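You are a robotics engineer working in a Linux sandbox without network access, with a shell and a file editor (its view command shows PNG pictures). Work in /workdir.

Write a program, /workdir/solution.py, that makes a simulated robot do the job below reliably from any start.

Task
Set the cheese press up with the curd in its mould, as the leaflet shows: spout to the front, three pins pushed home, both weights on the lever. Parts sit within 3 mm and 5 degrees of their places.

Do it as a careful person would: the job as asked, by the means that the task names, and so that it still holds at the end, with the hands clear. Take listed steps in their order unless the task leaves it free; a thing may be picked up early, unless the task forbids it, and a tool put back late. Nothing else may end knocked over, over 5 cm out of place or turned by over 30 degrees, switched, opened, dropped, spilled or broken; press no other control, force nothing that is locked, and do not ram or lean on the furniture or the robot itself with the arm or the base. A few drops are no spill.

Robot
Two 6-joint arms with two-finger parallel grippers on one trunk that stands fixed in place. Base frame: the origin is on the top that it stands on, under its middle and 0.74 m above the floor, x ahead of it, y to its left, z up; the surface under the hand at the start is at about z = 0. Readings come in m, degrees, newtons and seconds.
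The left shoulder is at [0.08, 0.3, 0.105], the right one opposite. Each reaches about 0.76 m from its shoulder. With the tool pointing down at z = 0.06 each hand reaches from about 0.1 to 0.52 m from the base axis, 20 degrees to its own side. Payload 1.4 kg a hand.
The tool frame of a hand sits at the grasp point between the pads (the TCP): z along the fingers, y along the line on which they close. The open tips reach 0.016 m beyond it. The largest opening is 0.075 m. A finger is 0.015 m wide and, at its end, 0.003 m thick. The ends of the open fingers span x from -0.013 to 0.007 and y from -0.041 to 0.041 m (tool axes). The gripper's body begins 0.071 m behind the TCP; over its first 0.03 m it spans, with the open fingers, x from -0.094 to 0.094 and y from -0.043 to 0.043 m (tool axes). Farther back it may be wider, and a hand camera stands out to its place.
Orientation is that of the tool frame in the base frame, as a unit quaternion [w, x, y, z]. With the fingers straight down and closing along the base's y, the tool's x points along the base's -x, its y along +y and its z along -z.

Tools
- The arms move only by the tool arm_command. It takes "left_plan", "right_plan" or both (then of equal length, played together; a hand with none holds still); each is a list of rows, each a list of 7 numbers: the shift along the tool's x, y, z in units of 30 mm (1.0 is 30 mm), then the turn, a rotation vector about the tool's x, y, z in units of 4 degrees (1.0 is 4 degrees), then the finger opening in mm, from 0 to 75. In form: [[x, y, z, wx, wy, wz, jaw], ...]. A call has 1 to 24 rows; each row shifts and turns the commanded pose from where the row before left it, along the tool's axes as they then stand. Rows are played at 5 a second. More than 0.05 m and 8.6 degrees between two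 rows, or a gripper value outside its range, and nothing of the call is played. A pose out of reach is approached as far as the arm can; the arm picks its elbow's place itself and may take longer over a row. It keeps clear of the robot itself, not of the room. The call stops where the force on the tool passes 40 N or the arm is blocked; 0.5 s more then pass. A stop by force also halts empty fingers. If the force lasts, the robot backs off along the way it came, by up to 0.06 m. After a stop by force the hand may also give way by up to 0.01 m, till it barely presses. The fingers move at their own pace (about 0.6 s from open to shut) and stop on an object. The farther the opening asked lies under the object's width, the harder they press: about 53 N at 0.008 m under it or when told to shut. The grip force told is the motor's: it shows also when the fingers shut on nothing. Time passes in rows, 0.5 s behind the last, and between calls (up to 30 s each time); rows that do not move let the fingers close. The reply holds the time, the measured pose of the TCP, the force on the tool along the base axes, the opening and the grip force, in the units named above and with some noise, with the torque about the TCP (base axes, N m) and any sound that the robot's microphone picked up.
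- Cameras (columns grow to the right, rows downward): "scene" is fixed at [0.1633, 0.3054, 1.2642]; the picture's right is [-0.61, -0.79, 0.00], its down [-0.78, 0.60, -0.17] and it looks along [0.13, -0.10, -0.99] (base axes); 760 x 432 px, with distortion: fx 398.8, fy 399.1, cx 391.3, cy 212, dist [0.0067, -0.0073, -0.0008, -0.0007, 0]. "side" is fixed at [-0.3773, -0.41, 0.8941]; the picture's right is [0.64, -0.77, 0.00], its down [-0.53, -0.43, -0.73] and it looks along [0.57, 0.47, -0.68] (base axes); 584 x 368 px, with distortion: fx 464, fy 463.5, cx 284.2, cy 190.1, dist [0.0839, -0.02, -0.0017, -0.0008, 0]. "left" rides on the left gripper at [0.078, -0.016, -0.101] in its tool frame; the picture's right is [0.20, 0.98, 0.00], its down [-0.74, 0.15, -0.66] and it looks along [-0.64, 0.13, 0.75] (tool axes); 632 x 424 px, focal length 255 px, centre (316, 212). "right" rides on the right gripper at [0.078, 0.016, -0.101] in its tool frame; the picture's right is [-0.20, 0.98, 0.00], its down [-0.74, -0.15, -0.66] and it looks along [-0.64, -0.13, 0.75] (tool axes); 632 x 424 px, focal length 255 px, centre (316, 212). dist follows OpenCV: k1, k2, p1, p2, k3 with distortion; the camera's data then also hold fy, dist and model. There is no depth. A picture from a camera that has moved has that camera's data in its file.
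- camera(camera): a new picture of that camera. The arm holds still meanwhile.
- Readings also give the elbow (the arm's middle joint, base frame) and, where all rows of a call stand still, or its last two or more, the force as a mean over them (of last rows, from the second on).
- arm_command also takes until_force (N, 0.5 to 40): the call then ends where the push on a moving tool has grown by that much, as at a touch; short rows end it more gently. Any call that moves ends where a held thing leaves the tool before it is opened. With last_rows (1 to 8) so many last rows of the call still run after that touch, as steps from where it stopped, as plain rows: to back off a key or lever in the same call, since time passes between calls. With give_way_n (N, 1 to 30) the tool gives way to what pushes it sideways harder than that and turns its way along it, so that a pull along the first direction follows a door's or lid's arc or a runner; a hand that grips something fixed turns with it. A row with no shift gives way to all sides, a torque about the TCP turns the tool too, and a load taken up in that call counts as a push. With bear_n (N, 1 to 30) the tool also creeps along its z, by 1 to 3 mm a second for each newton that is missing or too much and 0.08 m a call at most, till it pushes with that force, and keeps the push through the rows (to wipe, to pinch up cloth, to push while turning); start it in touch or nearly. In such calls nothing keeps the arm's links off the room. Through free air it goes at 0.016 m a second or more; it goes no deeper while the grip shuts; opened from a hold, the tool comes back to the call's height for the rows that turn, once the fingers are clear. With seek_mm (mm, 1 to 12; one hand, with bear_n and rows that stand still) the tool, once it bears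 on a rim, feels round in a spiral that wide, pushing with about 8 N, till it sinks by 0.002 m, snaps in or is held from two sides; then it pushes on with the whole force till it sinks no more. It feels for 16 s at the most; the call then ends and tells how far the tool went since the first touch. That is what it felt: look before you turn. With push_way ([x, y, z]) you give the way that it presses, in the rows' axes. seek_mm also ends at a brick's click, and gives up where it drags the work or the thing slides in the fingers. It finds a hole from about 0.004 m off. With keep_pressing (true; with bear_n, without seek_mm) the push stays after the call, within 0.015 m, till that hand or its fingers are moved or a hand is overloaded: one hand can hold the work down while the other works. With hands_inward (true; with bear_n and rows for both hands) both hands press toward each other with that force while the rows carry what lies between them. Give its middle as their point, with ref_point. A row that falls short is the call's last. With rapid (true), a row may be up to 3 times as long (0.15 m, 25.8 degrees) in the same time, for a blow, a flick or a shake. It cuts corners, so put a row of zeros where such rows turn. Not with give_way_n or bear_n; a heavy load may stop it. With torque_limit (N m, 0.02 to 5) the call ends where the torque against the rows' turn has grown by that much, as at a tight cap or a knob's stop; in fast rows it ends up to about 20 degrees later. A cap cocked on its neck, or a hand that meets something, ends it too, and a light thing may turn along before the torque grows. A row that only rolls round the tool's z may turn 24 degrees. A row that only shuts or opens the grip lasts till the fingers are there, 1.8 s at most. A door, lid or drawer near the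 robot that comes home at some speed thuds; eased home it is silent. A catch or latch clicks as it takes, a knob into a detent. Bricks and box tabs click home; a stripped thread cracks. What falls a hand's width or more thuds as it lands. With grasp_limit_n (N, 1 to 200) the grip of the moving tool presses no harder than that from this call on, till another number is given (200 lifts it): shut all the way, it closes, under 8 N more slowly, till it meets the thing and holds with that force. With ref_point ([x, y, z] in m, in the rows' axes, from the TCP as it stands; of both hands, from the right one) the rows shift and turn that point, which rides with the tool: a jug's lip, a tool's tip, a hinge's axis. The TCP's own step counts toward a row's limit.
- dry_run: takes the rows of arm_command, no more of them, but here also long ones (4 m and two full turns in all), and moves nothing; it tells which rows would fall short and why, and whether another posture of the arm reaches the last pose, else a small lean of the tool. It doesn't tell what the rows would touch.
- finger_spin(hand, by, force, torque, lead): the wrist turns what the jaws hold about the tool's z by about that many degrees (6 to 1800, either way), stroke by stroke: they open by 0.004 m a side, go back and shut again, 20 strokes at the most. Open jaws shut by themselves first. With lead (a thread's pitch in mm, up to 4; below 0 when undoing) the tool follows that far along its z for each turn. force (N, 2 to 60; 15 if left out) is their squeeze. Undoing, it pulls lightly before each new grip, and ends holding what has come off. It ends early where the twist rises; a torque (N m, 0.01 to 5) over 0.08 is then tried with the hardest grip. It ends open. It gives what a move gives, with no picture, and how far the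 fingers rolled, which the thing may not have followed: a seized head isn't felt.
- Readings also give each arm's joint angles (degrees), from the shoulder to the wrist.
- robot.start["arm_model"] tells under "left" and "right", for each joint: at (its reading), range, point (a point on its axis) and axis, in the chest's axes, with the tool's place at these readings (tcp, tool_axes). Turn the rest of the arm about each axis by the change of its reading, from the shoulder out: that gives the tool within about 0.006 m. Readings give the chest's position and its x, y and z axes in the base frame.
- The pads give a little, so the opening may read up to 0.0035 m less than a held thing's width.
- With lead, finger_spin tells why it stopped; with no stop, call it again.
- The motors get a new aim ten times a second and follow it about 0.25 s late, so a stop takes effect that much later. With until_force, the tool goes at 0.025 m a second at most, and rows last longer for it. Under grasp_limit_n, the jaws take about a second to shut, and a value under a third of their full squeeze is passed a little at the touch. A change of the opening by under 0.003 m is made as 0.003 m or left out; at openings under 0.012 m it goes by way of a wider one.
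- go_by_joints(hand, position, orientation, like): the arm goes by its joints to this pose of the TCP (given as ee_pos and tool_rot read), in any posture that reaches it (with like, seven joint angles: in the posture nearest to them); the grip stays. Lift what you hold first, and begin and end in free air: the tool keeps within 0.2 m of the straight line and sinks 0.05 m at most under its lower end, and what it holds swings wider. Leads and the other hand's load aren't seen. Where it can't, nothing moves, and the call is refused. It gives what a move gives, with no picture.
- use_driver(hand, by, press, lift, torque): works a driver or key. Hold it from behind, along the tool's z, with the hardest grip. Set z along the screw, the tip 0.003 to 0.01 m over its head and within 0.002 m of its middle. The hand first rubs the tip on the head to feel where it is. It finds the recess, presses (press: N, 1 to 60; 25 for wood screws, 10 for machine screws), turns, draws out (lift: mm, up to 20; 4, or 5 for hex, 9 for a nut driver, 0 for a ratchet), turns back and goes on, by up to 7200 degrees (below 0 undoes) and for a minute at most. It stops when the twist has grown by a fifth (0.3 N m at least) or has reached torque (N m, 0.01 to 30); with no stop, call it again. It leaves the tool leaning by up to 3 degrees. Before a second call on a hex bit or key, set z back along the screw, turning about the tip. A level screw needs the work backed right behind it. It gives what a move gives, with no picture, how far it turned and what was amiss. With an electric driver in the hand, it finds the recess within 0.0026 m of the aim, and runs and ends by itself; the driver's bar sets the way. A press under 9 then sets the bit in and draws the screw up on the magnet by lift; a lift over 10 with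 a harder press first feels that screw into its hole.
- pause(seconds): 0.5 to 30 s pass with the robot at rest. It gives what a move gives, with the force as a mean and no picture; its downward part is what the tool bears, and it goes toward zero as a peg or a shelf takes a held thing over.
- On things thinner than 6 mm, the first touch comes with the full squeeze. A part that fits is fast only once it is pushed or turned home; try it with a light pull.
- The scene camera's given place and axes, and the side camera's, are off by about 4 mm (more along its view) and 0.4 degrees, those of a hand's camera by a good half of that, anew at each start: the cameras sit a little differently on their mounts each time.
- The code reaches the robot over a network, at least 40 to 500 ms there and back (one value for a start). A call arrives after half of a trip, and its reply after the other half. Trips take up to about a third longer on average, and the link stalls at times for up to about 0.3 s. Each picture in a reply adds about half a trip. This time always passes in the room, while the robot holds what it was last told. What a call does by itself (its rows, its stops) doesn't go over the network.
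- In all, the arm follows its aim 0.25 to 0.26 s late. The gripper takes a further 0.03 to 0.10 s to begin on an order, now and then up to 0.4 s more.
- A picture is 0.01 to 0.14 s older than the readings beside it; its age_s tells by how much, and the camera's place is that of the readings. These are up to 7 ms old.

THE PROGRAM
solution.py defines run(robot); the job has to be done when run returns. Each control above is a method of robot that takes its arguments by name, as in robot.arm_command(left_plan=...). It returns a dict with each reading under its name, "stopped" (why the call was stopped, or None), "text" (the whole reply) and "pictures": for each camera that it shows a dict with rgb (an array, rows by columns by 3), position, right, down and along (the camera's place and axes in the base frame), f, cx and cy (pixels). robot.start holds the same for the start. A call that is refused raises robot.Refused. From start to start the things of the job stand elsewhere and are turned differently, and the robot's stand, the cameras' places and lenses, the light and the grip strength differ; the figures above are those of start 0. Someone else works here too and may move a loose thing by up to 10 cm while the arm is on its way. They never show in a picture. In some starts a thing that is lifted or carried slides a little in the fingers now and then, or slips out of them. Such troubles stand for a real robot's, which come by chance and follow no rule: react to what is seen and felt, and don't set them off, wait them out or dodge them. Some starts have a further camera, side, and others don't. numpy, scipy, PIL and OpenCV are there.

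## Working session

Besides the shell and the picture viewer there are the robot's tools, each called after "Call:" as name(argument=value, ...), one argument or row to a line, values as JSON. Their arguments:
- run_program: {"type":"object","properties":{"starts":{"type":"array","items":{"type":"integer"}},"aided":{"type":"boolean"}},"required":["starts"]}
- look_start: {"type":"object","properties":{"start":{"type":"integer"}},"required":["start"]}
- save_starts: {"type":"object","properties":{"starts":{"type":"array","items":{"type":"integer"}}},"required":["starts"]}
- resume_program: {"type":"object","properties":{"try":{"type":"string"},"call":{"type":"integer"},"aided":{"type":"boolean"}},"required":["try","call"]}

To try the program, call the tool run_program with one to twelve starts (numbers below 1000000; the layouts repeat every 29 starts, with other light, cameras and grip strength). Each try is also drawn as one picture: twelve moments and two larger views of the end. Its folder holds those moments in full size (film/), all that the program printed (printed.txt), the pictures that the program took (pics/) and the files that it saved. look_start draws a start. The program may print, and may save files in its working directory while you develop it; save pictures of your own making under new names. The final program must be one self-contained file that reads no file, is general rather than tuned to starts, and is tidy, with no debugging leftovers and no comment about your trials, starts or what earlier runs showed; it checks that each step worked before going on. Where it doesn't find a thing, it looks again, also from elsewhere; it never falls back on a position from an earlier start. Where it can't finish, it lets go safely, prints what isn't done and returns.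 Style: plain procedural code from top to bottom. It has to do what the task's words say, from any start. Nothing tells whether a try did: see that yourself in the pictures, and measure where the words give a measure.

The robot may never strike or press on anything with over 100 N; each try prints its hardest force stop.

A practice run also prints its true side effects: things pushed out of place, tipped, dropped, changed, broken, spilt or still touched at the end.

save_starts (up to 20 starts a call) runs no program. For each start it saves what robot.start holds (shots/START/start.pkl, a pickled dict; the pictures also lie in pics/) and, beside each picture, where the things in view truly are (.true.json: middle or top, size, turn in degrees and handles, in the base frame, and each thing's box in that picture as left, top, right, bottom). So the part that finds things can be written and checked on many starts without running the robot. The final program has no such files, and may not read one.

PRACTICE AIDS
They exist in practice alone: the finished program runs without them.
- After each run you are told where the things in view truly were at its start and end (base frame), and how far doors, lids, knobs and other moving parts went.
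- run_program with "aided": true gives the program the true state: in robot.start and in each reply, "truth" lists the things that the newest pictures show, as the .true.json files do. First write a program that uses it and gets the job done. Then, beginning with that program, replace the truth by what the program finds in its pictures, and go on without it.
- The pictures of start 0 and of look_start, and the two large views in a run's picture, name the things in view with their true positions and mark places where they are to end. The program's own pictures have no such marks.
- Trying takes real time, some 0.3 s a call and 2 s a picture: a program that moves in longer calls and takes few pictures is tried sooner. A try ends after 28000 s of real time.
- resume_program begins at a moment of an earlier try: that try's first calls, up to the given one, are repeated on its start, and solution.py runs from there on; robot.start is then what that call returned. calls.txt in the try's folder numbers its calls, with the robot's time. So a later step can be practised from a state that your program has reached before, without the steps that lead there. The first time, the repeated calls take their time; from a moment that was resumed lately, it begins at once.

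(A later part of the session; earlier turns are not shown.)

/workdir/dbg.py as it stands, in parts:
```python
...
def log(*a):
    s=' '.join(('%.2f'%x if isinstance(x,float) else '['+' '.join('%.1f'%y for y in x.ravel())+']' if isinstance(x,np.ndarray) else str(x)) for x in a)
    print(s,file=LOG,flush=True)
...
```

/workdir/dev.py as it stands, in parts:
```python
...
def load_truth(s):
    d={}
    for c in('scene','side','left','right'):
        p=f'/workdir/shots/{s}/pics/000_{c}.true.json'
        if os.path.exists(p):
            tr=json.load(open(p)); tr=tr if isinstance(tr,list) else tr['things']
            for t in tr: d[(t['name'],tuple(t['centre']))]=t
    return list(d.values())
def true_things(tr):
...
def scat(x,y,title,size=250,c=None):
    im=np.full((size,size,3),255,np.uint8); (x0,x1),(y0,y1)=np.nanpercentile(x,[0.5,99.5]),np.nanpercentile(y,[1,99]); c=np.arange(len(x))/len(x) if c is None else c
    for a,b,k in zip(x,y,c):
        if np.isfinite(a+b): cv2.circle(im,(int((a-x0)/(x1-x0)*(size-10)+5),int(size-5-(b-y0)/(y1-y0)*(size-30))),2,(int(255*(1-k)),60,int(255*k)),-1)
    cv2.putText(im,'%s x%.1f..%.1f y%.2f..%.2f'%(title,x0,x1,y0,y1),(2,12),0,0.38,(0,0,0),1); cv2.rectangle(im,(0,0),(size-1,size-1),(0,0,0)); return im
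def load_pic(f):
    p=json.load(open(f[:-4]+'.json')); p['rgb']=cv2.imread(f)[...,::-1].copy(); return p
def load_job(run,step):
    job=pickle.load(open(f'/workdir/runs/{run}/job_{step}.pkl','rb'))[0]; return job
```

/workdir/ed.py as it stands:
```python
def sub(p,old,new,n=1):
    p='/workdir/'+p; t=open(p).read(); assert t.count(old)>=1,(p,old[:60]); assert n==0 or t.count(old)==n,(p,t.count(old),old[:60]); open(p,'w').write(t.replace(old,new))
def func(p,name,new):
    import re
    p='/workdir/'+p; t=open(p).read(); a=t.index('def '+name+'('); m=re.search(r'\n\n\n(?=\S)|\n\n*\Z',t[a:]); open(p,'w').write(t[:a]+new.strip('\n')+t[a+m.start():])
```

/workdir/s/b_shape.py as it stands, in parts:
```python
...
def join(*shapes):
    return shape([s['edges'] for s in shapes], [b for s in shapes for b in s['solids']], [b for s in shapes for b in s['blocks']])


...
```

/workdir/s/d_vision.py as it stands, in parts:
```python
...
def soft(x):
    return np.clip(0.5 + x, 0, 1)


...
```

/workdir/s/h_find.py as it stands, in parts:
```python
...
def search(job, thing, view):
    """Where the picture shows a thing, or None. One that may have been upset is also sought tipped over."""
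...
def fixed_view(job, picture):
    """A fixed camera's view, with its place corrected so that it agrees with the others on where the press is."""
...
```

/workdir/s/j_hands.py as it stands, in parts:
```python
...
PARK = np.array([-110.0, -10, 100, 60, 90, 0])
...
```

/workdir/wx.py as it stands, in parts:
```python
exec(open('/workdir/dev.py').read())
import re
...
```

View /workdir/v/a.png

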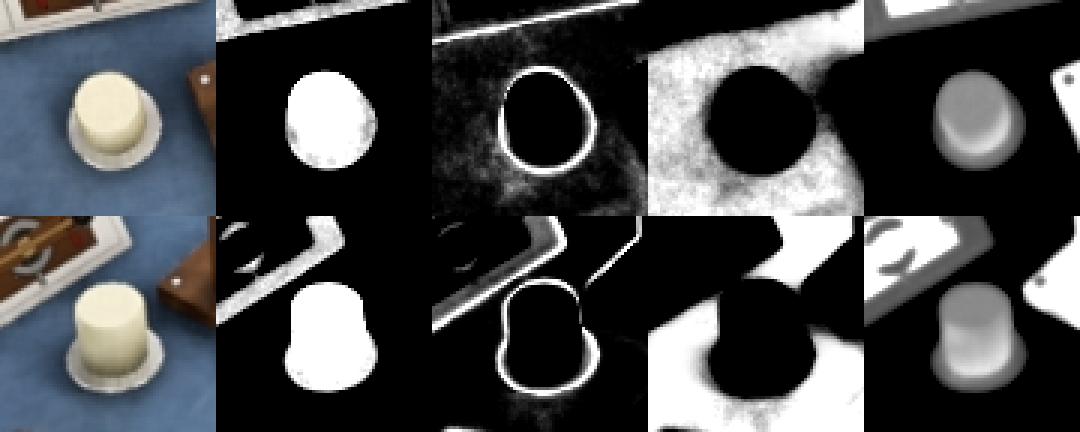

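```bash
cd /workdir; export OMP_NUM_THREADS=1; cat > /tmp/c2.py <<'E'
exec(open('/workdir/dev.py').read())
rows=[]
dirs=[f'shots/{s}' for s in range(49)]+sorted(glob.glob('runs/041*'))+sorted(glob.glob('runs/045*'))
for d in dirs:
    for c in ('scene','side','left','right'):
        f=f'{d}/pics/000_{c}.png'
        if not os.path.exists(f): continue
        rgb=cv2.GaussianBlur(cv2.imread(f)[...,::-1].astype(np.float32)/255,(0,0),1)
        lab=cv2.cvtColor(rgb,cv2.COLOR_RGB2Lab); yel=lab[...,2]/(lab[...,0]+16); red=lab[...,1]/(lab[...,0]+16)
        tab=(yel<-0.15)&(lab[...,0]>25)
        if tab.mean()<0.05: print('few',d,c,tab.mean()); continue
        t=np.median(rgb[tab],0)
        wh=(lab[...,0]>np.percentile(lab[...,0],97))&(np.abs(yel)<0.15)&(rgb.max(2)<0.97)
        w=np.median(rgb[wh],0) if wh.sum()>50 else np.full(3,np.nan)
        rows.append((('scene','side','left','right').index(c),np.median(lab[...,0][tab]),np.median(red[tab]),np.median(yel[tab]),*np.log(t[[0,2]]/t[1]),*np.log(w[[0,2]]/w[1]),tab.mean(),int(d.split('/')[-1].split('start')[-1])))
R=np.array(rows); np.save('/tmp/R.npy',R)
for c in range(4):
    A=R[R[:,0]==c]; print(c,len(A)); print(np.nanpercentile(A[:,1:9],[0,10,50,90,100],axis=0))
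A=R[R[:,0]==0]; print(A[A[:,-1]==1017]); 
ims=[scat(R[R[:,0]==c][:,6+k],R[R[:,0]==c][:,4+k],'c%d %s'%(c,'rb'[k])) for k in (0,1) for c in range(4)]
cv2.imwrite('v/a.png',np.vstack([np.hstack(ims[:4]),np.hstack(ims[4:])]))
E
python3 /tmp/c2.py
```

```text
0 73
[[40.69 -0.06 -0.45 -0.35  0.2  -0.05 -0.04  0.15]
 [45.   -0.03 -0.42 -0.32  0.23 -0.03 -0.01  0.2 ]
 [50.7   0.   -0.36 -0.27  0.28 -0.01  0.01  0.27]
 [57.18  0.02 -0.3  -0.24  0.33  0.01  0.03  0.45]
 [67.74  0.04 -0.26 -0.18  0.35  0.05  0.06  0.57]]
1 73
[[37.84 -0.03 -0.48 -0.4   0.19 -0.12 -0.05  0.07]
 [43.89 -0.02 -0.43 -0.32  0.25 -0.03 -0.02  0.14]
 [48.85  0.   -0.36 -0.28  0.28  0.    0.02  0.25]
 [55.28  0.03 -0.31 -0.24  0.34  0.03  0.04  0.3 ]
 [61.61  0.05 -0.25 -0.19  0.36  0.04  0.06  0.35]]
2 73
[[33.91 -0.02 -0.5  -0.39  0.2  -0.1  -0.12  0.24]
 [37.31 -0.01 -0.45 -0.34  0.25 -0.03 -0.06  0.26]
 [44.01  0.01 -0.38 -0.29  0.3  -0.   -0.    0.34]
 [52.17  0.03 -0.32 -0.24  0.35  0.03  0.04  0.41]
 [57.09  0.06 -0.25 -0.18  0.38  0.08  0.07  0.47]]
3 73
[[38.59 -0.04 -0.51 -0.4   0.2  -0.13 -0.09  0.4 ]
 [43.48 -0.03 -0.44 -0.34  0.23 -0.05 -0.05  0.42]
 [48.87  0.01 -0.38 -0.29  0.3  -0.01 -0.02  0.49]
 [57.29  0.03 -0.31 -0.25  0.35  0.03  0.02  0.51]
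 [65.91  0.06 -0.27 -0.22  0.38  0.08  0.06  0.56]]
[[   0.     45.07   -0.02   -0.28   -0.24    0.23    0.03   -0.02    0.3  1017.  ]]
```

View /workdir/v/a.png

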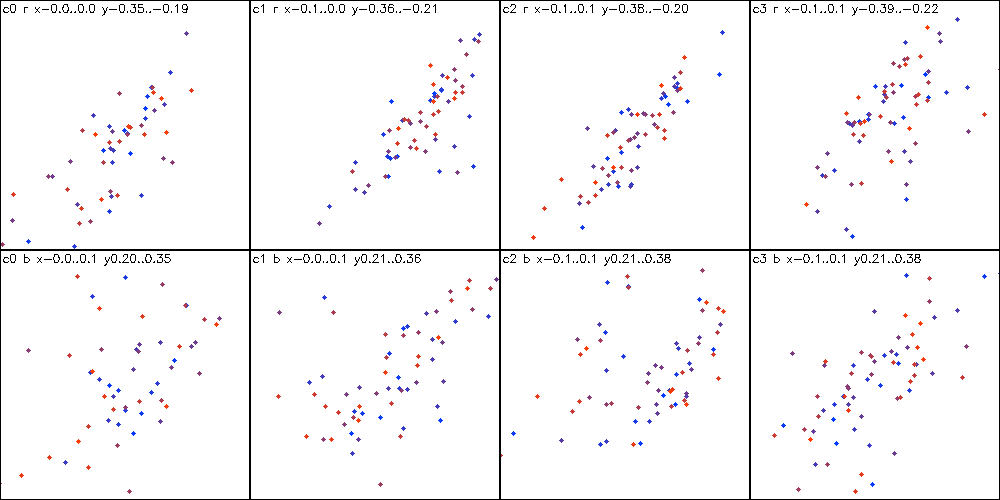

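```bash
cd /workdir; export OMP_NUM_THREADS=1; cat > /tmp/c3.py <<'E'
exec(open('/workdir/dev.py').read())
for d in sorted(glob.glob('runs/045*'))[:7]:
  for c in ('scene','left','right'):
    out=[]
    fs=sorted(glob.glob(f'{d}/pics/*_{c}.png'))
    for f in fs[::max(1,len(fs)//25)]:
        rgb=cv2.GaussianBlur(cv2.imread(f)[...,::-1].astype(np.float32)/255,(0,0),0.6)[::4,::4].reshape(-1,3)
        t=np.log((rgb+1e-3)/(rgb[:,1:2]+1e-3))
        tab=(t[:,0]<-0.12)&(t[:,2]>0.13)&(rgb[:,1]>0.2)
        out.append((tab.mean(),*np.median(t[tab],0)[[0,2]],np.median(rgb[tab,1])) if tab.sum()>20 else (0,0,0,0))
    A=np.array(out); B=A[A[:,0]>0.05]
    print(d[-4:],c,len(A),len(B),'first',A[0,1:],'mean',B[:,1:].mean(0),'sd',B[:,1:].std(0))
E
python3 /tmp/c3.py; grep -n "make_view" s/*.py | cut -c1-170
```

```text
1013 scene 15 15 first [-0.27  0.26  0.49] mean [-0.27  0.26  0.5 ] sd [0.   0.   0.01]
1013 left 29 29 first [-0.29  0.31  0.42] mean [-0.29  0.31  0.48] sd [0.01 0.01 0.05]
1013 right 30 27 first [-0.28  0.29  0.5 ] mean [-0.27  0.29  0.45] sd [0.02 0.02 0.04]
1014 scene 14 14 first [-0.31  0.3   0.42] mean [-0.32  0.3   0.43] sd [0. 0. 0.]
1014 left 31 27 first [-0.27  0.28  0.4 ] mean [-0.27  0.28  0.41] sd [0.02 0.02 0.06]
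1014 right 26 26 first [-0.3   0.28  0.43] mean [-0.29  0.28  0.44] sd [0.02 0.01 0.04]
1015 scene 15 15 first [-0.33  0.32  0.4 ] mean [-0.33  0.33  0.4 ] sd [0.   0.01 0.02]
1015 left 29 27 first [-0.28  0.31  0.46] mean [-0.3   0.33  0.44] sd [0.02 0.01 0.05]
1015 right 26 25 first [-0.28  0.31  0.44] mean [-0.27  0.3   0.46] sd [0.03 0.03 0.04]
1016 scene 14 14 first [-0.26  0.22  0.53] mean [-0.26  0.21  0.55] sd [0.   0.   0.01]
1016 left 26 25 first [-0.35  0.3   0.49] mean [-0.32  0.29  0.43] sd [0.05 0.04 0.09]
1016 right 30 30 first [-0.24  0.21  0.64] mean [-0.26  0.24  0.59] sd [0.01 0.01 0.05]
1017 scene 15 15 first [-0.23  0.22  0.43] mean [-0.23  0.22  0.43] sd [0. 0. 0.]
1017 left 24 24 first [-0.32  0.28  0.45] mean [-0.31  0.28  0.39] sd [0.02 0.01 0.03]
1017 right 44 44 first [-0.25  0.22  0.57] mean [-0.26  0.25  0.43] sd [0.01 0.02 0.06]
1018 scene 14 14 first [-0.25  0.26  0.48] mean [-0.25  0.27  0.48] sd [0.   0.   0.01]
1018 left 25 18 first [-0.25  0.28  0.33] mean [-0.25  0.29  0.34] sd [0.02 0.01 0.04]
1018 right 29 26 first [-0.29  0.33  0.49] mean [-0.29  0.33  0.43] sd [0.02 0.01 0.05]
1019 scene 17 17 first [-0.18  0.21  0.49] mean [-0.18  0.21  0.49] sd [0.   0.   0.01]
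1019 left 28 26 first [-0.22  0.24  0.39] mean [-0.22  0.24  0.41] sd [0.01 0.01 0.04]
1019 right 26 22 first [-0.27  0.27  0.48] mean [-0.28  0.27  0.42] sd [0.01 0.01 0.06]
s/d_vision.py:3:def make_view(picture):
s/g_move.py:28:    view, T = make_view(start['pictures'][hand]), read_pose(start, hand)
s/g_move.py:125:    view = make_view(job['robot'].camera(camera=arm['hand'])['pictures'][arm['hand']])
s/h_find.py:198:    view, press = dict(make_view(picture), arms=[planes for arm in job['arms'].values() for planes in arm_solids(arm)]), job['press']
s/m_run.py:27:        view = placed(job, arm, make_view(start[hand]))
```

```bash
cd /workdir; export OMP_NUM_THREADS=1; cp -r s old/s_046; cat > /tmp/e.py <<'E'
from ed import *
sub('s/d_vision.py','''def make_view(picture):
    U, _, V = np.linalg.svd(np.array([picture['right'], picture['down'], picture['along']], float).T)
    smooth = cv2.GaussianBlur(picture['rgb'].astype(np.float32) / 255, (0, 0), 0.6)
''','''TABLE_TINT = np.array([-0.28, 0, 0.29], np.float32)


def without_cast(rgb):
    """Takes the colour cast out of a picture, by giving the table its own blue. What is overexposed stays white."""
    some = rgb[::4, ::4] + 1e-3
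    tint = np.log(some / some[..., 1:2])
    table = (tint[..., 0] < -0.12) & (tint[..., 2] > 0.13) & (some[..., 1] > 0.2)
    if table.mean() < 0.08:
        return rgb
    cast = np.clip(np.median(tint[table], 0) - TABLE_TINT, -0.1, 0.1)
    return np.minimum(rgb * np.exp(-cast * soft((0.95 - rgb.min(2, keepdims=True)) / 0.08)), 1)


def make_view(picture):
    U, _, V = np.linalg.svd(np.array([picture['right'], picture['down'], picture['along']], float).T)
    smooth = without_cast(cv2.GaussianBlur(picture['rgb'].astype(np.float32) / 255, (0, 0), 0.6))
''')
E
PYTHONPATH=. python3 /tmp/e.py
cat > ev.py <<'E'
# ev.py variant part nparts : scene-camera survey on the parked pictures of earlier runs
exec(open('/workdir/dev.py').read())
import copy
variant,part,n=sys.argv[1],int(sys.argv[2]),int(sys.argv[3])
if variant=='old': without_cast=lambda x:x
base=load_job('046_start1017','tray')
seen={}
for d in sorted(glob.glob('runs/0[34]*')):
    s=int(d.split('start')[-1].split('_')[0]) if 'start' in d else None
    fs=sorted(glob.glob(d+'/pics/*_scene.png'))
    if s is not None and len(fs)>1 and int(os.path.basename(fs[1])[:3])<12 and s>100: seen[s]=(d,fs)
got=[]
def log(*a):
    if a[0]=='search': got.append(np.max(a[2]))
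out=open('/tmp/ev_%s_%d.txt'%(variant,part),'w')
for s in sorted(seen)[::-1][part::n]:
    d,fs=seen[s]; job=copy.deepcopy(base); job['ghosts']=[]
    for a in job['arms'].values(): a['q']=PARK.copy(); a['holds']=None
    for t in job['things']: t['T']=None
    tr=true_things(load_truth(s%29)); pic=load_pic(fs[1]); line='%d '%s
    for t in job['things']:
        if t['kind'] in('press','leaflet','tray'): view=fixed_view(job,pic)
        got.clear(); t['T']=search(job,t,view)
        c=[u for u in tr if u['kind']==t['kind']]
        err=min(np.linalg.norm((u['T']-t['T'])[:2,3]) for u in c)*1e3 if c and t['T'] is not None else 0
        line+=' %s:%d%s'%(t['kind'][:3]+('S' if 'stand' in t['kind'] else ''),got[-1],'-' if t['T'] is None else '!%d'%err if err>14 else '')
    print(line,file=out,flush=True)
E
(python3 ev.py old 0 1 > /tmp/o0.txt 2>&1 &) ; (python3 ev.py new 0 1 > /tmp/o1.txt 2>&1 &); sleep 200; cat /tmp/o0.txt /tmp/o1.txt; cat /tmp/ev_old_0.txt /tmp/ev_new_0.txt
```

```text
Traceback (most recent call last):
  File "/workdir/ev.py", line 22, in <module>
    if t['kind'] in('press','leaflet','tray'): view=fixed_view(job,pic)
                                                    ~~~~~~~~~~^^^^^^^^^
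  File "/workdir/s/h_find.py", line 198, in fixed_view
    view, press = dict(make_view(picture), arms=[planes for arm in job['arms'].values() for planes in arm_solids(arm)]), job['press']
                                                                                                      ~~~~~~~~~~^^^^^
  File "/workdir/s/g_move.py", line 115, in arm_solids
    parts = [(6, finger_shape(arm['gap']))] + whole * [(k, box(*size, ANY)) for k, size in LINK_BOXES]
                 ~~~~~~~~~~~~^^^^^^^^^^^^
  File "/workdir/s/d_vision.py", line 183, in finger_shape
    part = hull((np.array(corners) + (0, gap / 2, 0)) * (1, s, 1), BLACK)
  File "/workdir/s/b_shape.py", line 72, in hull
    lines.append(line(*corners[np.delete(triangle, k)], H.equations[i, :3], H.equations[j, :3], stuff, sort, radius))
                 ~~~~^^^^^^^^^^^^^^^^^^^^^^^^^^^^^^^^^^^^^^^^^^^^^^^^^^^^^^^^^^^^^^^^^^^^^^^^^^^^^^^^^^^^^^^^^^^^^^^
TypeError: 'str' object is not callable
Traceback (most recent call last):
  File "/workdir/ev.py", line 22, in <module>
    if t['kind'] in('press','leaflet','tray'): view=fixed_view(job,pic)
                                                    ~~~~~~~~~~^^^^^^^^^
  File "/workdir/s/h_find.py", line 198, in fixed_view
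    view, press = dict(make_view(picture), arms=[planes for arm in job['arms'].values() for planes in arm_solids(arm)]), job['press']
                                                                                                      ~~~~~~~~~~^^^^^
  File "/workdir/s/g_move.py", line 115, in arm_solids
    parts = [(6, finger_shape(arm['gap']))] + whole * [(k, box(*size, ANY)) for k, size in LINK_BOXES]
                 ~~~~~~~~~~~~^^^^^^^^^^^^
  File "/workdir/s/d_vision.py", line 183, in finger_shape
    part = hull((np.array(corners) + (0, gap / 2, 0)) * (1, s, 1), BLACK)
  File "/workdir/s/b_shape.py", line 72, in hull
    lines.append(line(*corners[np.delete(triangle, k)], H.equations[i, :3], H.equations[j, :3], stuff, sort, radius))
                 ~~~~^^^^^^^^^^^^^^^^^^^^^^^^^^^^^^^^^^^^^^^^^^^^^^^^^^^^^^^^^^^^^^^^^^^^^^^^^^^^^^^^^^^^^^^^^^^^^^^
TypeError: 'str' object is not callable
```

```bash
cd /workdir; cat runs/045_start1019/printed.txt; cat runs/045_start1022/printed.txt | head -12; awk '{print $1,$2,$3,$4}' runs/045_start1019/calls.txt | sed -n 1,5p; wc -l runs/045_start1019/calls.txt; sed -n 30p runs/045_start1019/calls.txt | cut -c1-300
```

```text
beam, try 1: the beam is not in the fingers as it was taken
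left pin, try 1: the pin is not where it was seen
lever, try 1: the lever has shifted in the fingers
The cheese press is set up.
The mould has come out of its seat.
mould, try 1: the mould does not go in
mould, try 2: no free way for the left arm
mould, try 3: no free way for the left arm
mould, try 4: no free way for the left arm
mould, try 5: no free way for the left arm
mould, try 6: no free way for the left arm
mould, try 7: no free way for the left arm
mould, try 8: no free way for the left arm
mould, try 9: no free way for the left arm
Stopped: the mould could not be set.
Traceback (most recent call last):
1 11.4 s arm_command
2 17.1 s arm_command
3 17.3 s camera
4 41.2 s camera
5 55.9 s arm_command
778 runs/045_start1019/calls.txt
30 125.2 s camera
```

```bash
cd /workdir; export OMP_NUM_THREADS=1; sed -i "s/line='%d '/txt='%d '/; s/line+=/txt+=/; s/print(line,/print(txt,/" ev.py; (python3 ev.py old 0 1 > /tmp/o0.txt 2>&1 &) ; (python3 ev.py new 0 1 > /tmp/o1.txt 2>&1 &); 
cat > /tmp/m.py <<'E'
import sys,glob,cv2,numpy as np,os
d,a,b,st=sys.argv[1],int(sys.argv[2]),int(sys.argv[3]),int(sys.argv[4]); w=int(sys.argv[5]) if len(sys.argv)>5 else 250
fs=[f for f in sorted(glob.glob('runs/%s/pics/*.png'%d),key=lambda f:int(os.path.basename(f).split('_')[0])) if a<=int(os.path.basename(f).split('_')[0])<=b and ('left' in f or 'right' in f)][::st]
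ims=[]
for f in fs:
    im=cv2.resize(cv2.imread(f)[::-1,::-1].copy(),(w,w*424//632),interpolation=cv2.INTER_AREA); cv2.putText(im,os.path.basename(f)[:-4],(2,12),0,0.45,(0,255,255),1); ims.append(im)
c=1500//w
while len(ims)%c: ims.append(ims[0]*0)
cv2.imwrite('v/a.png',np.vstack([np.hstack(ims[i:i+c]) for i in range(0,len(ims),c)])); print(len(fs))
E
cp /tmp/m.py pm.py; python3 pm.py 045_start1019 290 778 7 214
```

```text
23
```

View /workdir/v/a.png

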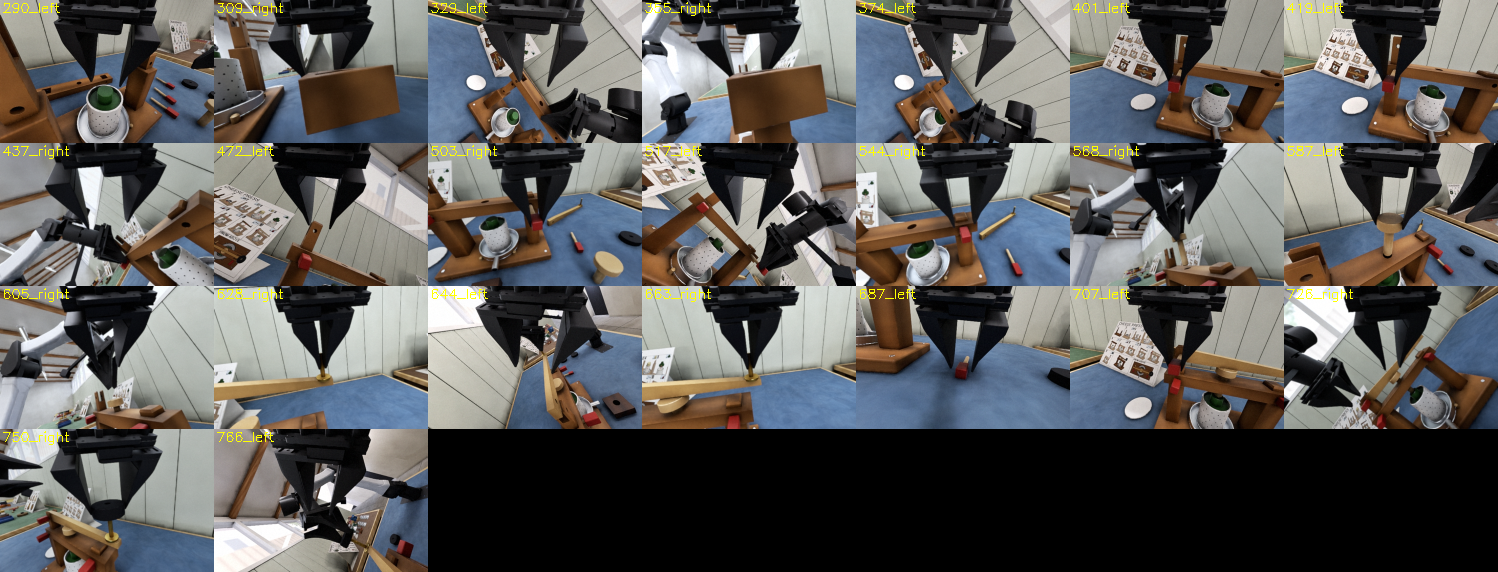

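```bash
cd /workdir; python3 pm.py 045_start1019 420 476 1 300; sed -n 415,476p runs/045_start1019/calls.txt | awk '{printf "%s:%s ",$1,substr($4,1,5)}'
```

```text
14
415:arm_c 416:camer 417:camer 418:arm_c 419:camer 420:camer 421:arm_c 422:arm_c 423:arm_c 424:camer 425:camer 426:arm_c 427:arm_c 428:arm_c 429:camer 430:camer 431:camer 432:arm_c 433:arm_c 434:arm_c 435:arm_c 436:arm_c 437:camer 438:arm_c 439:arm_c 440:camer 441:arm_c 442:arm_c 443:arm_c 444:arm_c 445:arm_c 446:camer 447:arm_c 448:arm_c 449:arm_c 450:camer 451:arm_c 452:arm_c 453:camer 454:camer 455:arm_c 456:arm_c 457:arm_c 458:arm_c 459:camer 460:camer 461:arm_c 462:arm_c 463:arm_c 464:arm_c 465:camer 466:camer 467:arm_c 468:camer 469:camer 470:arm_c 471:arm_c 472:camer 473:camer 474:arm_c 475:arm_c 476:arm_c 
```

View /workdir/v/a.png

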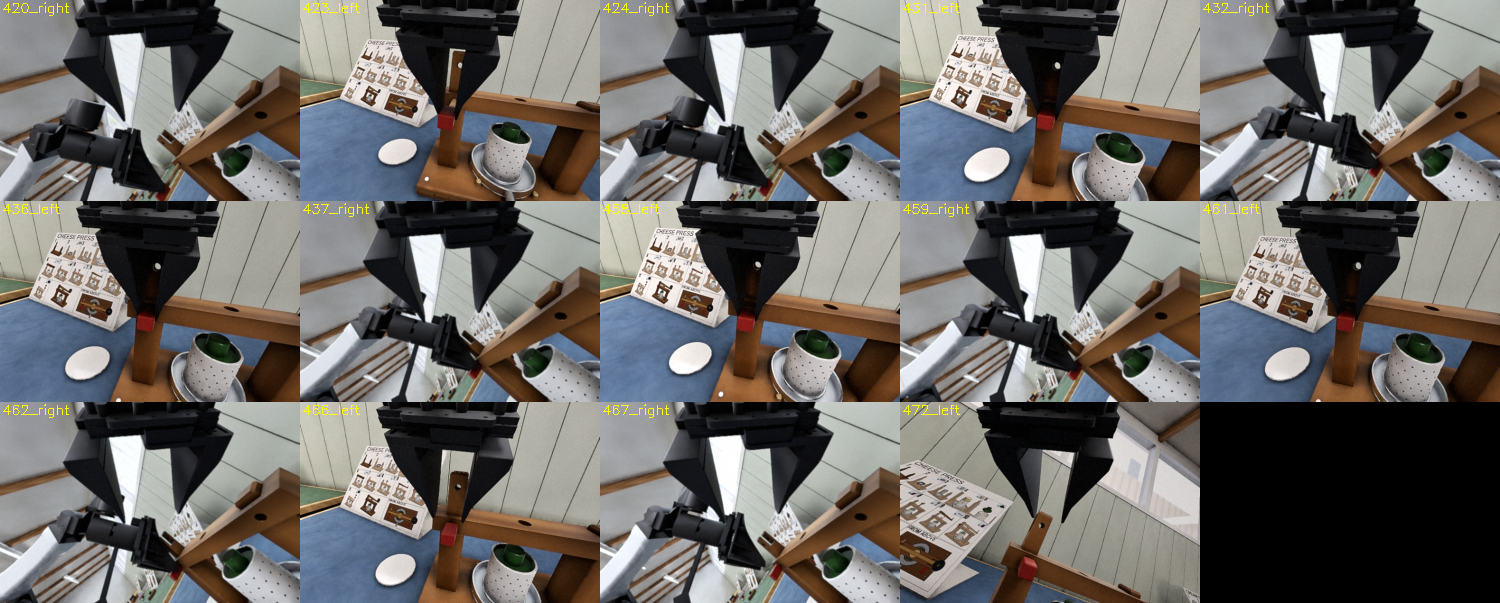

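```bash
cd /workdir; cat > /tmp/p.py <<'E'
import glob,re,numpy as np
for d in sorted(glob.glob('runs/04[0346]*'))+sorted(glob.glob('runs/036*')):
    try: L=open(d+'/log.txt').read().split('\n')
    except: continue
    step='';out=[];F=0
    for l in L:
        if l.startswith('====='):
            step=l[6:]
            if 'pin' in step: out.append('|')
        if 'pin' not in step: continue
        if l.startswith('feed'):
            f=re.findall(r'\[([^\]]*)\]',l)[-1]; F=np.linalg.norm([float(x) for x in f.split()])
        if l.startswith('pushed'): out.append('%s:%.1f/%dN'%(l.split()[1],float(l.split()[2]),F))
        if l.startswith('seated'):
            m=re.search(r'\] (\S+) (\S+) ?(E\[(\S+))?',l); out.append('(s%.1f e%s)'%(float(m[1]),m[4]))
    print(d[-4:],' '.join(out))
E
python3 /tmp/p.py; cat /tmp/o0.txt /tmp/o1.txt; head -8 /tmp/ev_old_0.txt /tmp/ev_new_0.txt; grep -n "def view_from" -A32 s/*.py | cut -d- -f3- | cut -c1-200
```

```text
t118 | 9:0.3/9N (s0.6 e2.4) | 9:-0.8/7N (s0.7 e1.0) | 9:1.3/7N 16:2.2/14N 24:2.7/18N 32:3.8/18N (s1.8 e0.9)
t132 | 9:1.1/14N 16:3.6/21N 24:6.8/22N 32:8.1/29N (s3.6 e6.1) (s3.0 e7.5) 9:-0.1/11N (s0.8 e6.6) | 9:-0.4/7N (s0.6 e6.9) (s1.5 e6.1) 9:-0.1/8N (s0.5 e7.5) | 9:1.1/7N 16:1.6/12N (s1.7 e5.0)
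t141 | 9:1.1/11N 16:1.2/15N (s1.9 e-2.2) | 9:0.1/6N (s0.9 e-0.1) | 9:43.5/7N 16:43.6/9N 24:44.0/10N 32:44.0/11N (s41.0 e-33.5) (s1.6 e5.9) (s1.1 e-2.0) 9:1.0/8N 16:1.1/12N (s1.5 e-4.0)
t142 | 9:-0.0/8N (s0.6 e5.0) | 9:0.3/7N (s0.5 e4.4) | 9:-0.2/6N (s1.0 e3.7)
t143 | 9:-0.6/10N (s0.9 e1.8) | 9:0.3/7N (s0.7 e0.1) | 9:0.9/8N 16:0.4/12N (s1.2 e0.1)
t144 | 9:-0.2/7N (s0.6 e10.2) | 9:0.8/5N (s1.0 e10.4) | 9:0.3/7N (s1.1 e10.1)
1003 | 9:-0.2/11N (s1.1 e3.2) | 9:1.1/7N (s1.1 e1.2) (s1.7 e1.6) 9:-0.1/6N (s0.6 e2.3) | 9:0.5/8N (s1.1 e1.9)
1007 | 9:0.0/7N (s0.6 e7.0) | 9:3.4/6N 16:4.0/11N 24:4.3/13N 32:3.7/14N (s2.3 e6.7) | 9:0.1/8N (s0.8 e7.0)
1009 | 9:2.3/9N 16:1.9/14N (s0.7 e10.5) | 9:-0.2/7N (s0.7 e10.4) (s1.9 e10.5) 9:0.7/9N (s0.8 e10.1) | 9:1.5/4N 16:2.4/9N (s2.2 e9.3)
1003 
t127 
1017 | 9:0.2/8N (s0.6 e4.9) | 9:-0.2/8N (s0.6 e5.3) | 9:0.5/8N (s1.1 e3.7)
1019 | 9:-0.4/9N (s1.3 e-1.6) | 9:-0.0/8N (s1.2 e-2.3) | 9:1.5/7N 16:1.5/12N (s1.7 e-4.1)
1022 | 9:0.5/11N (s0.8 e3.4) | 9:0.3/6N (s0.7 e3.4) | 9:0.1/9N (s1.3 e2.0)
rt13 | 9:1.6/10N 16:2.0/14N (s1.2 e1.9) | 9:0.8/8N (s0.9 e2.4) | 9:1.1/8N (s1.9 e0.6)
rt15 | 9:1.2/9N (s1.5 e-5.5) | 9:0.7/6N (s0.5 e-3.8) | 9:0.6/7N (s1.5 e-5.5)
rt19 | 9:0.3/8N (s1.5 e3.9) | 9:-0.4/5N (s0.8 e4.8) | 9:1.3/7N 16:1.3/13N (s1.9 e2.8)
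rt21 | 9:0.8/9N (s0.9 e1.3) | 9:2.3/7N 16:2.6/8N 24:2.7/11N (s2.5 e1.1) (s2.2 e1.5) | 9:1.9/8N 16:1.7/9N (s1.6 e0.7)
rt22 | 9:1.1/8N (s2.9 e1.0) (s1.3 e3.4) | 9:0.9/5N (s1.3 e-0.1) | 9:0.8/10N (s1.6 e-0.3)
rt23 | 9:0.5/8N (s1.7 e5.2) | 9:0.3/7N (s0.8 e5.1) | 9:0.9/7N (s2.7 e5.1) (s3.0 e4.7) 9:0.7/10N (s2.1 e5.8)
rt25 | 9:0.2/5N (s1.4 e3.9) | 9:1.7/8N 16:1.7/10N (s1.0 e4.2) | 9:0.6/7N (s1.8 e3.8)
art4 | 9:4.0/8N 16:7.2/16N 24:8.4/23N 32:14.1/30N (s9.2 e8.4) (s7.4 e11.0) 9:0.8/8N (s0.8 e9.4) | 9:0.3/6N (s0.7 e10.8) | 9:1.6/5N 16:1.6/11N (s1.4 e8.9)
art5 | 9:0.9/10N (s0.9 e-4.3) | 9:0.9/6N (s0.8 e-2.8) | 9:0.7/6N (s1.5 e-4.9)
art9 | 9:0.7/7N (s1.1 e3.8) | 9:-0.3/11N (s0.6 e4.9) | 9:1.5/5N 16:1.4/10N (s2.2 e3.3)
==> /tmp/ev_old_0.txt <==
1024  pre:75 lea:52!16 tra:77 bea:96 lev:79 fol:73 wei:100 wei:99 pin:87 pin:83 pin:81 mou:77 cur:63!14 plu:70!14 pluS:73!14 curS:86!14
1023  pre:77 lea:64!20 tra:77!19 bea:89!17 lev:83!17 fol:82!18 wei:100!17 wei:99!16 pin:79!16 pin:74!18 pin:74!16 mou:85!18 cur:60!15 plu:80!16 pluS:78!17 curS:0-

==> /tmp/ev_new_0.txt <==
1024  pre:80 lea:54!16 tra:80 bea:99 lev:82 fol:81 wei:100 wei:100 pin:80 pin:72 pin:65 mou:80 cur:71 plu:76!14 pluS:94!14 curS:29-
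1023  pre:80 lea:65!20 tra:76!19 bea:90!17 lev:84!17 fol:83!18 wei:99!17 wei:99!16 pin:75!16 pin:73!15 pin:67!17 mou:85!18 cur:68!14 plu:80!16 pluS:84!17 curS:0-
s/g_move.py:212:def view_from(job, arm, step, thing, avoid=()):
    """Takes the hand to where its camera best adds to what the other one shows of a part and its seat. Tells whether it got there."""
    spot, rated, mate = meeting_point(step, pose_of(job, thing)), [], other(job, arm)
    q = viewpoints(job, arm, spot[None], 0.12, 0.4, avoid)[:120]
    forms = [(shape_of(job, subject), solids_around(job, subject)) for subject in (thing, job['parts'].get(step['onto'], job['press']))]
    known = [np.eye(6) + 0.3 * insight(placed(job, mate, dict(mate['lens'])), *form, spot) * bool(mate['holds']) for form in forms]
    matters = np.r_[1.4 - 0.8 * np.abs(step['way']) + (3 * (step['kind'] == 'lever'), 0, 0), 0.8, 0.8, 0.8 + 3 * (step['kind'] == 'tray')]
    for joints in q:
        view = placed(job, dict(arm, q=joints), dict(arm['lens']))
        doubts = sum(np.diag(inv(before + insight(view, *form, spot))) for form, before in zip(forms, known))
        rated.append(doubts @ matters + np.abs(joints - arm['q']).max() / 600)
    for best in np.argsort(rated)[:4]:
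        if route(job, arm, q[best], 20 * MM) is not None:
            log('view from', arm['hand'], len(q), rated[best])
            travel(job, arm, q[best])
            return True
    return False


def calibrate(job, arm):
    """Sights the press from several sides, each time from where the arm is least sure of itself."""
    press = job['press']['T']
    spots = place(press, MM * np.array([(x, y, 20) for x in (-67, 67) for y in (-120, 0, 120)] + [(0, y, z) for y in (POST_Y, -POST_Y) for z in (80, 150)]))
    q, sights = viewpoints(job, arm, spots, 0.17, 0.33), 0
    for _ in range(min(len(q), 12)):
        J = camera_slopes(arm, q, np.tile(place(press, (0, 0, 0.1)), (len(q), 1)))[1] / np.diag(loose(0.7, 0.15))[:, None]
        gain = np.linalg.slogdet(np.eye(6) + J @ arm['spread'] @ np.swapaxes(J, 1, 2))[1]
        best = np.argmax(gain * (sights > 0) - np.abs(q - arm['q']).max(1) / 150)
        travel(job, arm, q[best])
        q = np.delete(q, best, 0)
        view = hand_view(job, arm)
        if arm['mount'] is arm['given mount'] and seat_camera(arm, view):
            placed(job, arm, view)
```

```bash
cd /workdir; ls start0 start0/pics | head -20; python3 - <<'E'
import json
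t=json.load(open('/workdir/shots/0/pics/000_scene.true.json'))
print(type(t), t.keys() if isinstance(t,dict) else '')
for x in (t if isinstance(t,list) else t['things']):
    if 'pin' in x['name'] or 'place' in x['name']: print(x)
E
cat /tmp/ev_old_0.txt /tmp/ev_new_0.txt | sed 's/![0-9]*//g'
```

```text
start0:
pics

start0/pics:
000_left.json
000_left.png
000_right.json
000_right.png
000_scene.json
000_scene.png
000_side.json
000_side.png
<class 'dict'> dict_keys(['time_s', 'things'])
{'name': 'red press pin', 'centre': [0.363, -0.074, 0.008], 'size': [0.016, 0.078, 0.016], 'yaw': -97.0, 'tilt': 0, 'foot_top_z': [0.0, 0.016], 'box': [437, 148, 452, 170]}
{'name': 'red press pin', 'centre': [0.395, -0.142, 0.008], 'size': [0.016, 0.078, 0.016], 'yaw': -93.0, 'tilt': 0, 'foot_top_z': [0.0, 0.016], 'box': [447, 129, 464, 149]}
{'name': 'red press pin', 'centre': [0.391, -0.188, 0.008], 'size': [0.016, 0.078, 0.016], 'yaw': -93.0, 'tilt': 0, 'foot_top_z': [0.0, 0.016], 'box': [458, 121, 475, 143]}
1024  pre:75 lea:52 tra:77 bea:96 lev:79 fol:73 wei:100 wei:99 pin:87 pin:83 pin:81 mou:77 cur:63 plu:70 pluS:73 curS:86
1023  pre:77 lea:64 tra:77 bea:89 lev:83 fol:82 wei:100 wei:99 pin:79 pin:74 pin:74 mou:85 cur:60 plu:80 pluS:78 curS:0-
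1022  pre:86 lea:58 tra:61 bea:86 lev:82 fol:87 wei:99 wei:99 pin:88 pin:87 pin:88 mou:85 cur:69 plu:91 pluS:81 curS:21-
1024  pre:80 lea:54 tra:80 bea:99 lev:82 fol:81 wei:100 wei:100 pin:80 pin:72 pin:65 mou:80 cur:71 plu:76 pluS:94 curS:29-
1023  pre:80 lea:65 tra:76 bea:90 lev:84 fol:83 wei:99 wei:99 pin:75 pin:73 pin:67 mou:85 cur:68 plu:80 pluS:84 curS:0-
1022  pre:87 lea:57 tra:61 bea:87 lev:83 fol:87 wei:100 wei:99 pin:86 pin:88 pin:86 mou:86 cur:76 plu:95 pluS:85 curS:86
```

View /workdir/runs/045_start1019/film.png

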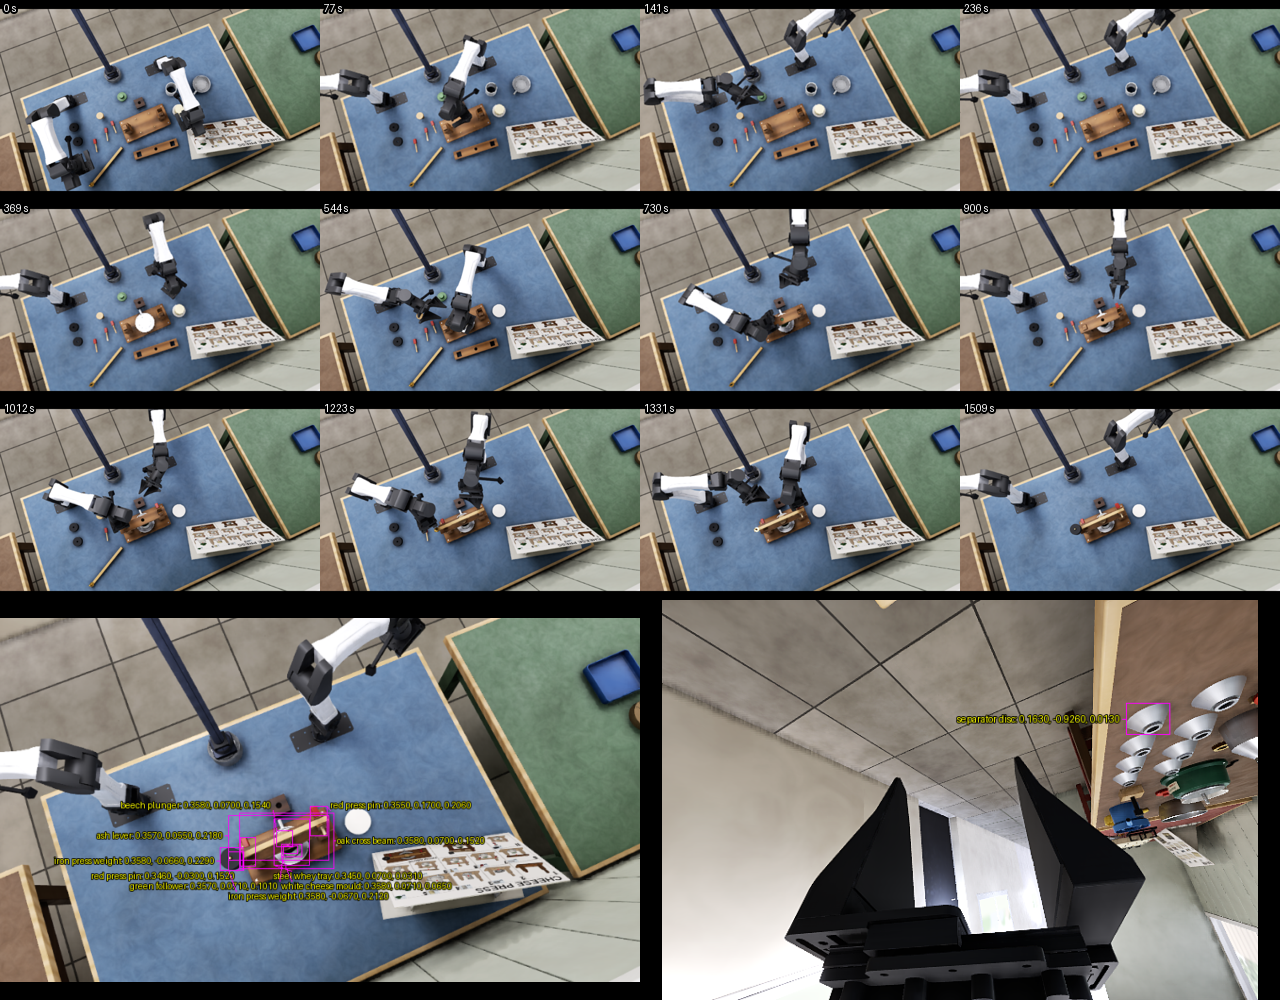

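```bash
cd /workdir; sed -n '/===== left pin/,/===== right pin/p' runs/036_start4/log.txt | grep -v "snap\|^sight\|^onto" | sed -n '/entered/,/release/p' | head -32 | cut -c1-150;  sed -n '/===== left pin/,/===== right pin/p' runs/036_start4/log.txt | grep -B9 -A0 "^pushed" | grep snap | tr -d '\n'; grep "^grip pin" runs/036_start4/log.txt runs/040_start132/log.txt runs/043_start1007/log.txt runs/040_start118/log.txt
```

```text
entered 44.00 2.53
feed 34.00 36.08 1.48 [0.1 1.2 -0.7 0.5 0.3 -0.2] [-0.8 0.5 -1.3] None
feed 25.08 26.57 1.90 [0.1 1.6 -0.6 0.8 0.5 -0.2] [-2.0 0.8 -0.3] None
feed 15.57 18.21 1.75 [0.1 1.1 -0.6 0.7 0.7 -0.2] [-1.5 1.4 -1.8] None
feed 7.21 9.19 1.42 [0.1 0.8 -0.4 0.7 0.7 -0.2] [-1.1 1.0 -1.3] None
feed -1.81 7.13 3.09 [0.4 2.1 -0.1 0.6 1.8 -0.2] [-9.9 -0.6 3.3] None
feed -3 7.59 3.32 [0.5 2.3 0.5 0.6 2.3 -0.0] [-9.8 0.9 1.1] None
felt 7.59 7.37 1.41 44 [-3.1 2.3 -12.2]
feed -2.63 6.88 2.66 [0.4 1.8 0.4 1.1 1.8 -0.1] [-6.6 -1.2 5.3] None
in hand 0.62 59 14.90 [-0.1 -0.0 -0.2 0.1 0.4 0.1] E[7.9 -0.4 1.7 y0.7]
pushed 9 4.04 None
feed -3 3.91 1.00 [0.3 0.3 1.0 0.8 1.5 -0.6] [-7.3 -2.2 10.5] None
feed -9.91 4.49 2.37 [0.6 0.7 0.9 0.7 2.7 -0.5] [-14.9 -2.1 9.5] None
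feed -12.51 4.31 3.29 [0.7 0.8 0.4 0.8 3.1 -0.4] [-17.6 -1.0 7.9] None
felt 4.31 5.65 2.26 44 [-5.1 0.9 -2.0]
feed -3 4.62 1.85 [0.3 0.4 0.1 0.7 1.6 -0.3] [-5.9 -0.5 8.7] None
feed -10.62 5.89 3.47 [0.7 1.2 0.6 0.7 3.3 -0.5] [-14.6 -0.9 8.6] None
in hand 0.64 65 14.90 [-0.1 0.1 0.1 -0.0 -0.6 0.1] E[7.6 -0.1 0.6 y0.7]
pushed 16 7.22 None
feed -2.78 7.56 1.39 [0.4 -0.3 1.4 0.3 2.1 -0.5] [-8.9 -0.7 10.7] None
feed -3 7.56 1.39 [0.4 -0.3 1.4 0.3 2.1 -0.5] [-7.6 -0.9 11.6] None
feed -13.56 8.80 5.11 [1.0 1.1 0.1 0.8 4.3 -0.7] [-17.0 -2.2 10.1] None
feed -16.20 9.22 5.97 [1.2 1.3 -0.1 0.7 4.9 -0.8] [-18.4 -3.5 12.3] None
felt 9.22 9.84 2.37 44 [-7.6 -0.7 3.8]
feed -0.16 8.70 1.53 [0.4 -0.1 0.9 0.3 1.9 -0.3] [-4.5 0.9 12.3] None
feed -3 8.02 1.51 [0.4 -0.1 1.0 0.6 2.0 -0.4] [-10.3 1.9 7.5] None
feed -14.02 9.41 5.62 [1.1 0.8 -0.0 0.7 4.7 -0.7] [-17.9 -1.1 10.0] None
feed -15.59 9.55 6.36 [1.2 1.2 -0.3 0.7 5.0 -0.8] [-19.2 -4.7 12.7] None
in hand 0.85 78 14.90 [-0.5 0.3 0.9 0.1 -3.6 0.7] E[8.9 -0.2 1.4 y-0.6]
pushed 24 8.39 None
feed -1.61 10.89 2.96 [0.5 -0.4 3.1 0.2 2.0 -1.0] [-12.3 -0.5 12.7] None
feed -3 11.05 2.83 [0.5 -0.4 2.9 0.3 2.3 -1.0] [-14.1 0.2 11.2] None
   snap 184   snap 185   snap 186   snap 187   snap 188   snap 189   snap 190   snap 191   snap 192   snap 193   snap 194   snap 195   snap 196   snap 197   snap 198   snap 199   snap 218   snap 219   snap 220   snap 221runs/036_start4/log.txt:grip pin left 0.59 False 30.00 [-32.5 0.0 11.9]
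runs/036_start4/log.txt:grip pin left 0.84 False 35.00 [-33.3 0.0 11.6]
runs/036_start4/log.txt:grip pin right 0.60 False 25.00 [-31.6 0.0 12.0]
runs/036_start4/log.txt:grip pin left 0.64 False 25.00 [-31.6 0.0 12.0]
runs/040_start132/log.txt:grip pin right 0.66 True 0.00 [-27.0 0.0 11.0]
runs/040_start132/log.txt:grip pin left 0.62 False 35.00 [-33.3 0.0 11.6]
runs/040_start132/log.txt:grip pin left 0.52 False 35.00 [-33.3 0.0 11.6]
runs/040_start132/log.txt:grip pin left 0.45 False 35.00 [-33.3 0.0 11.6]
runs/040_start132/log.txt:grip pin left 0.36 False 30.00 [-32.5 0.0 11.9]
runs/040_start132/log.txt:grip pin left 0.67 False 35.00 [-33.3 0.0 11.6]
runs/040_start132/log.txt:grip pin right 0.53 False 25.00 [-31.6 0.0 12.0]
runs/040_start132/log.txt:grip pin left 0.90 False 35.00 [-33.3 0.0 11.6]
runs/040_start132/log.txt:grip pin left 0.02 False 36.59 [-32.5 5.6 13.8]
runs/043_start1007/log.txt:grip pin right 0.62 False 35.00 [-33.3 0.0 11.6]
runs/043_start1007/log.txt:grip pin right 0.52 False 10.00 [-28.9 0.0 11.5]
runs/043_start1007/log.txt:grip pin right -0.06 False 36.59 [-32.5 -5.6 13.8]
runs/040_start118/log.txt:grip pin right 0.61 False 35.00 [-33.3 0.0 11.6]
runs/040_start118/log.txt:grip pin right 0.64 False 25.00 [-31.6 0.0 12.0]
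runs/040_start118/log.txt:grip pin right 0.59 False 25.00 [-31.6 0.0 12.0]
```

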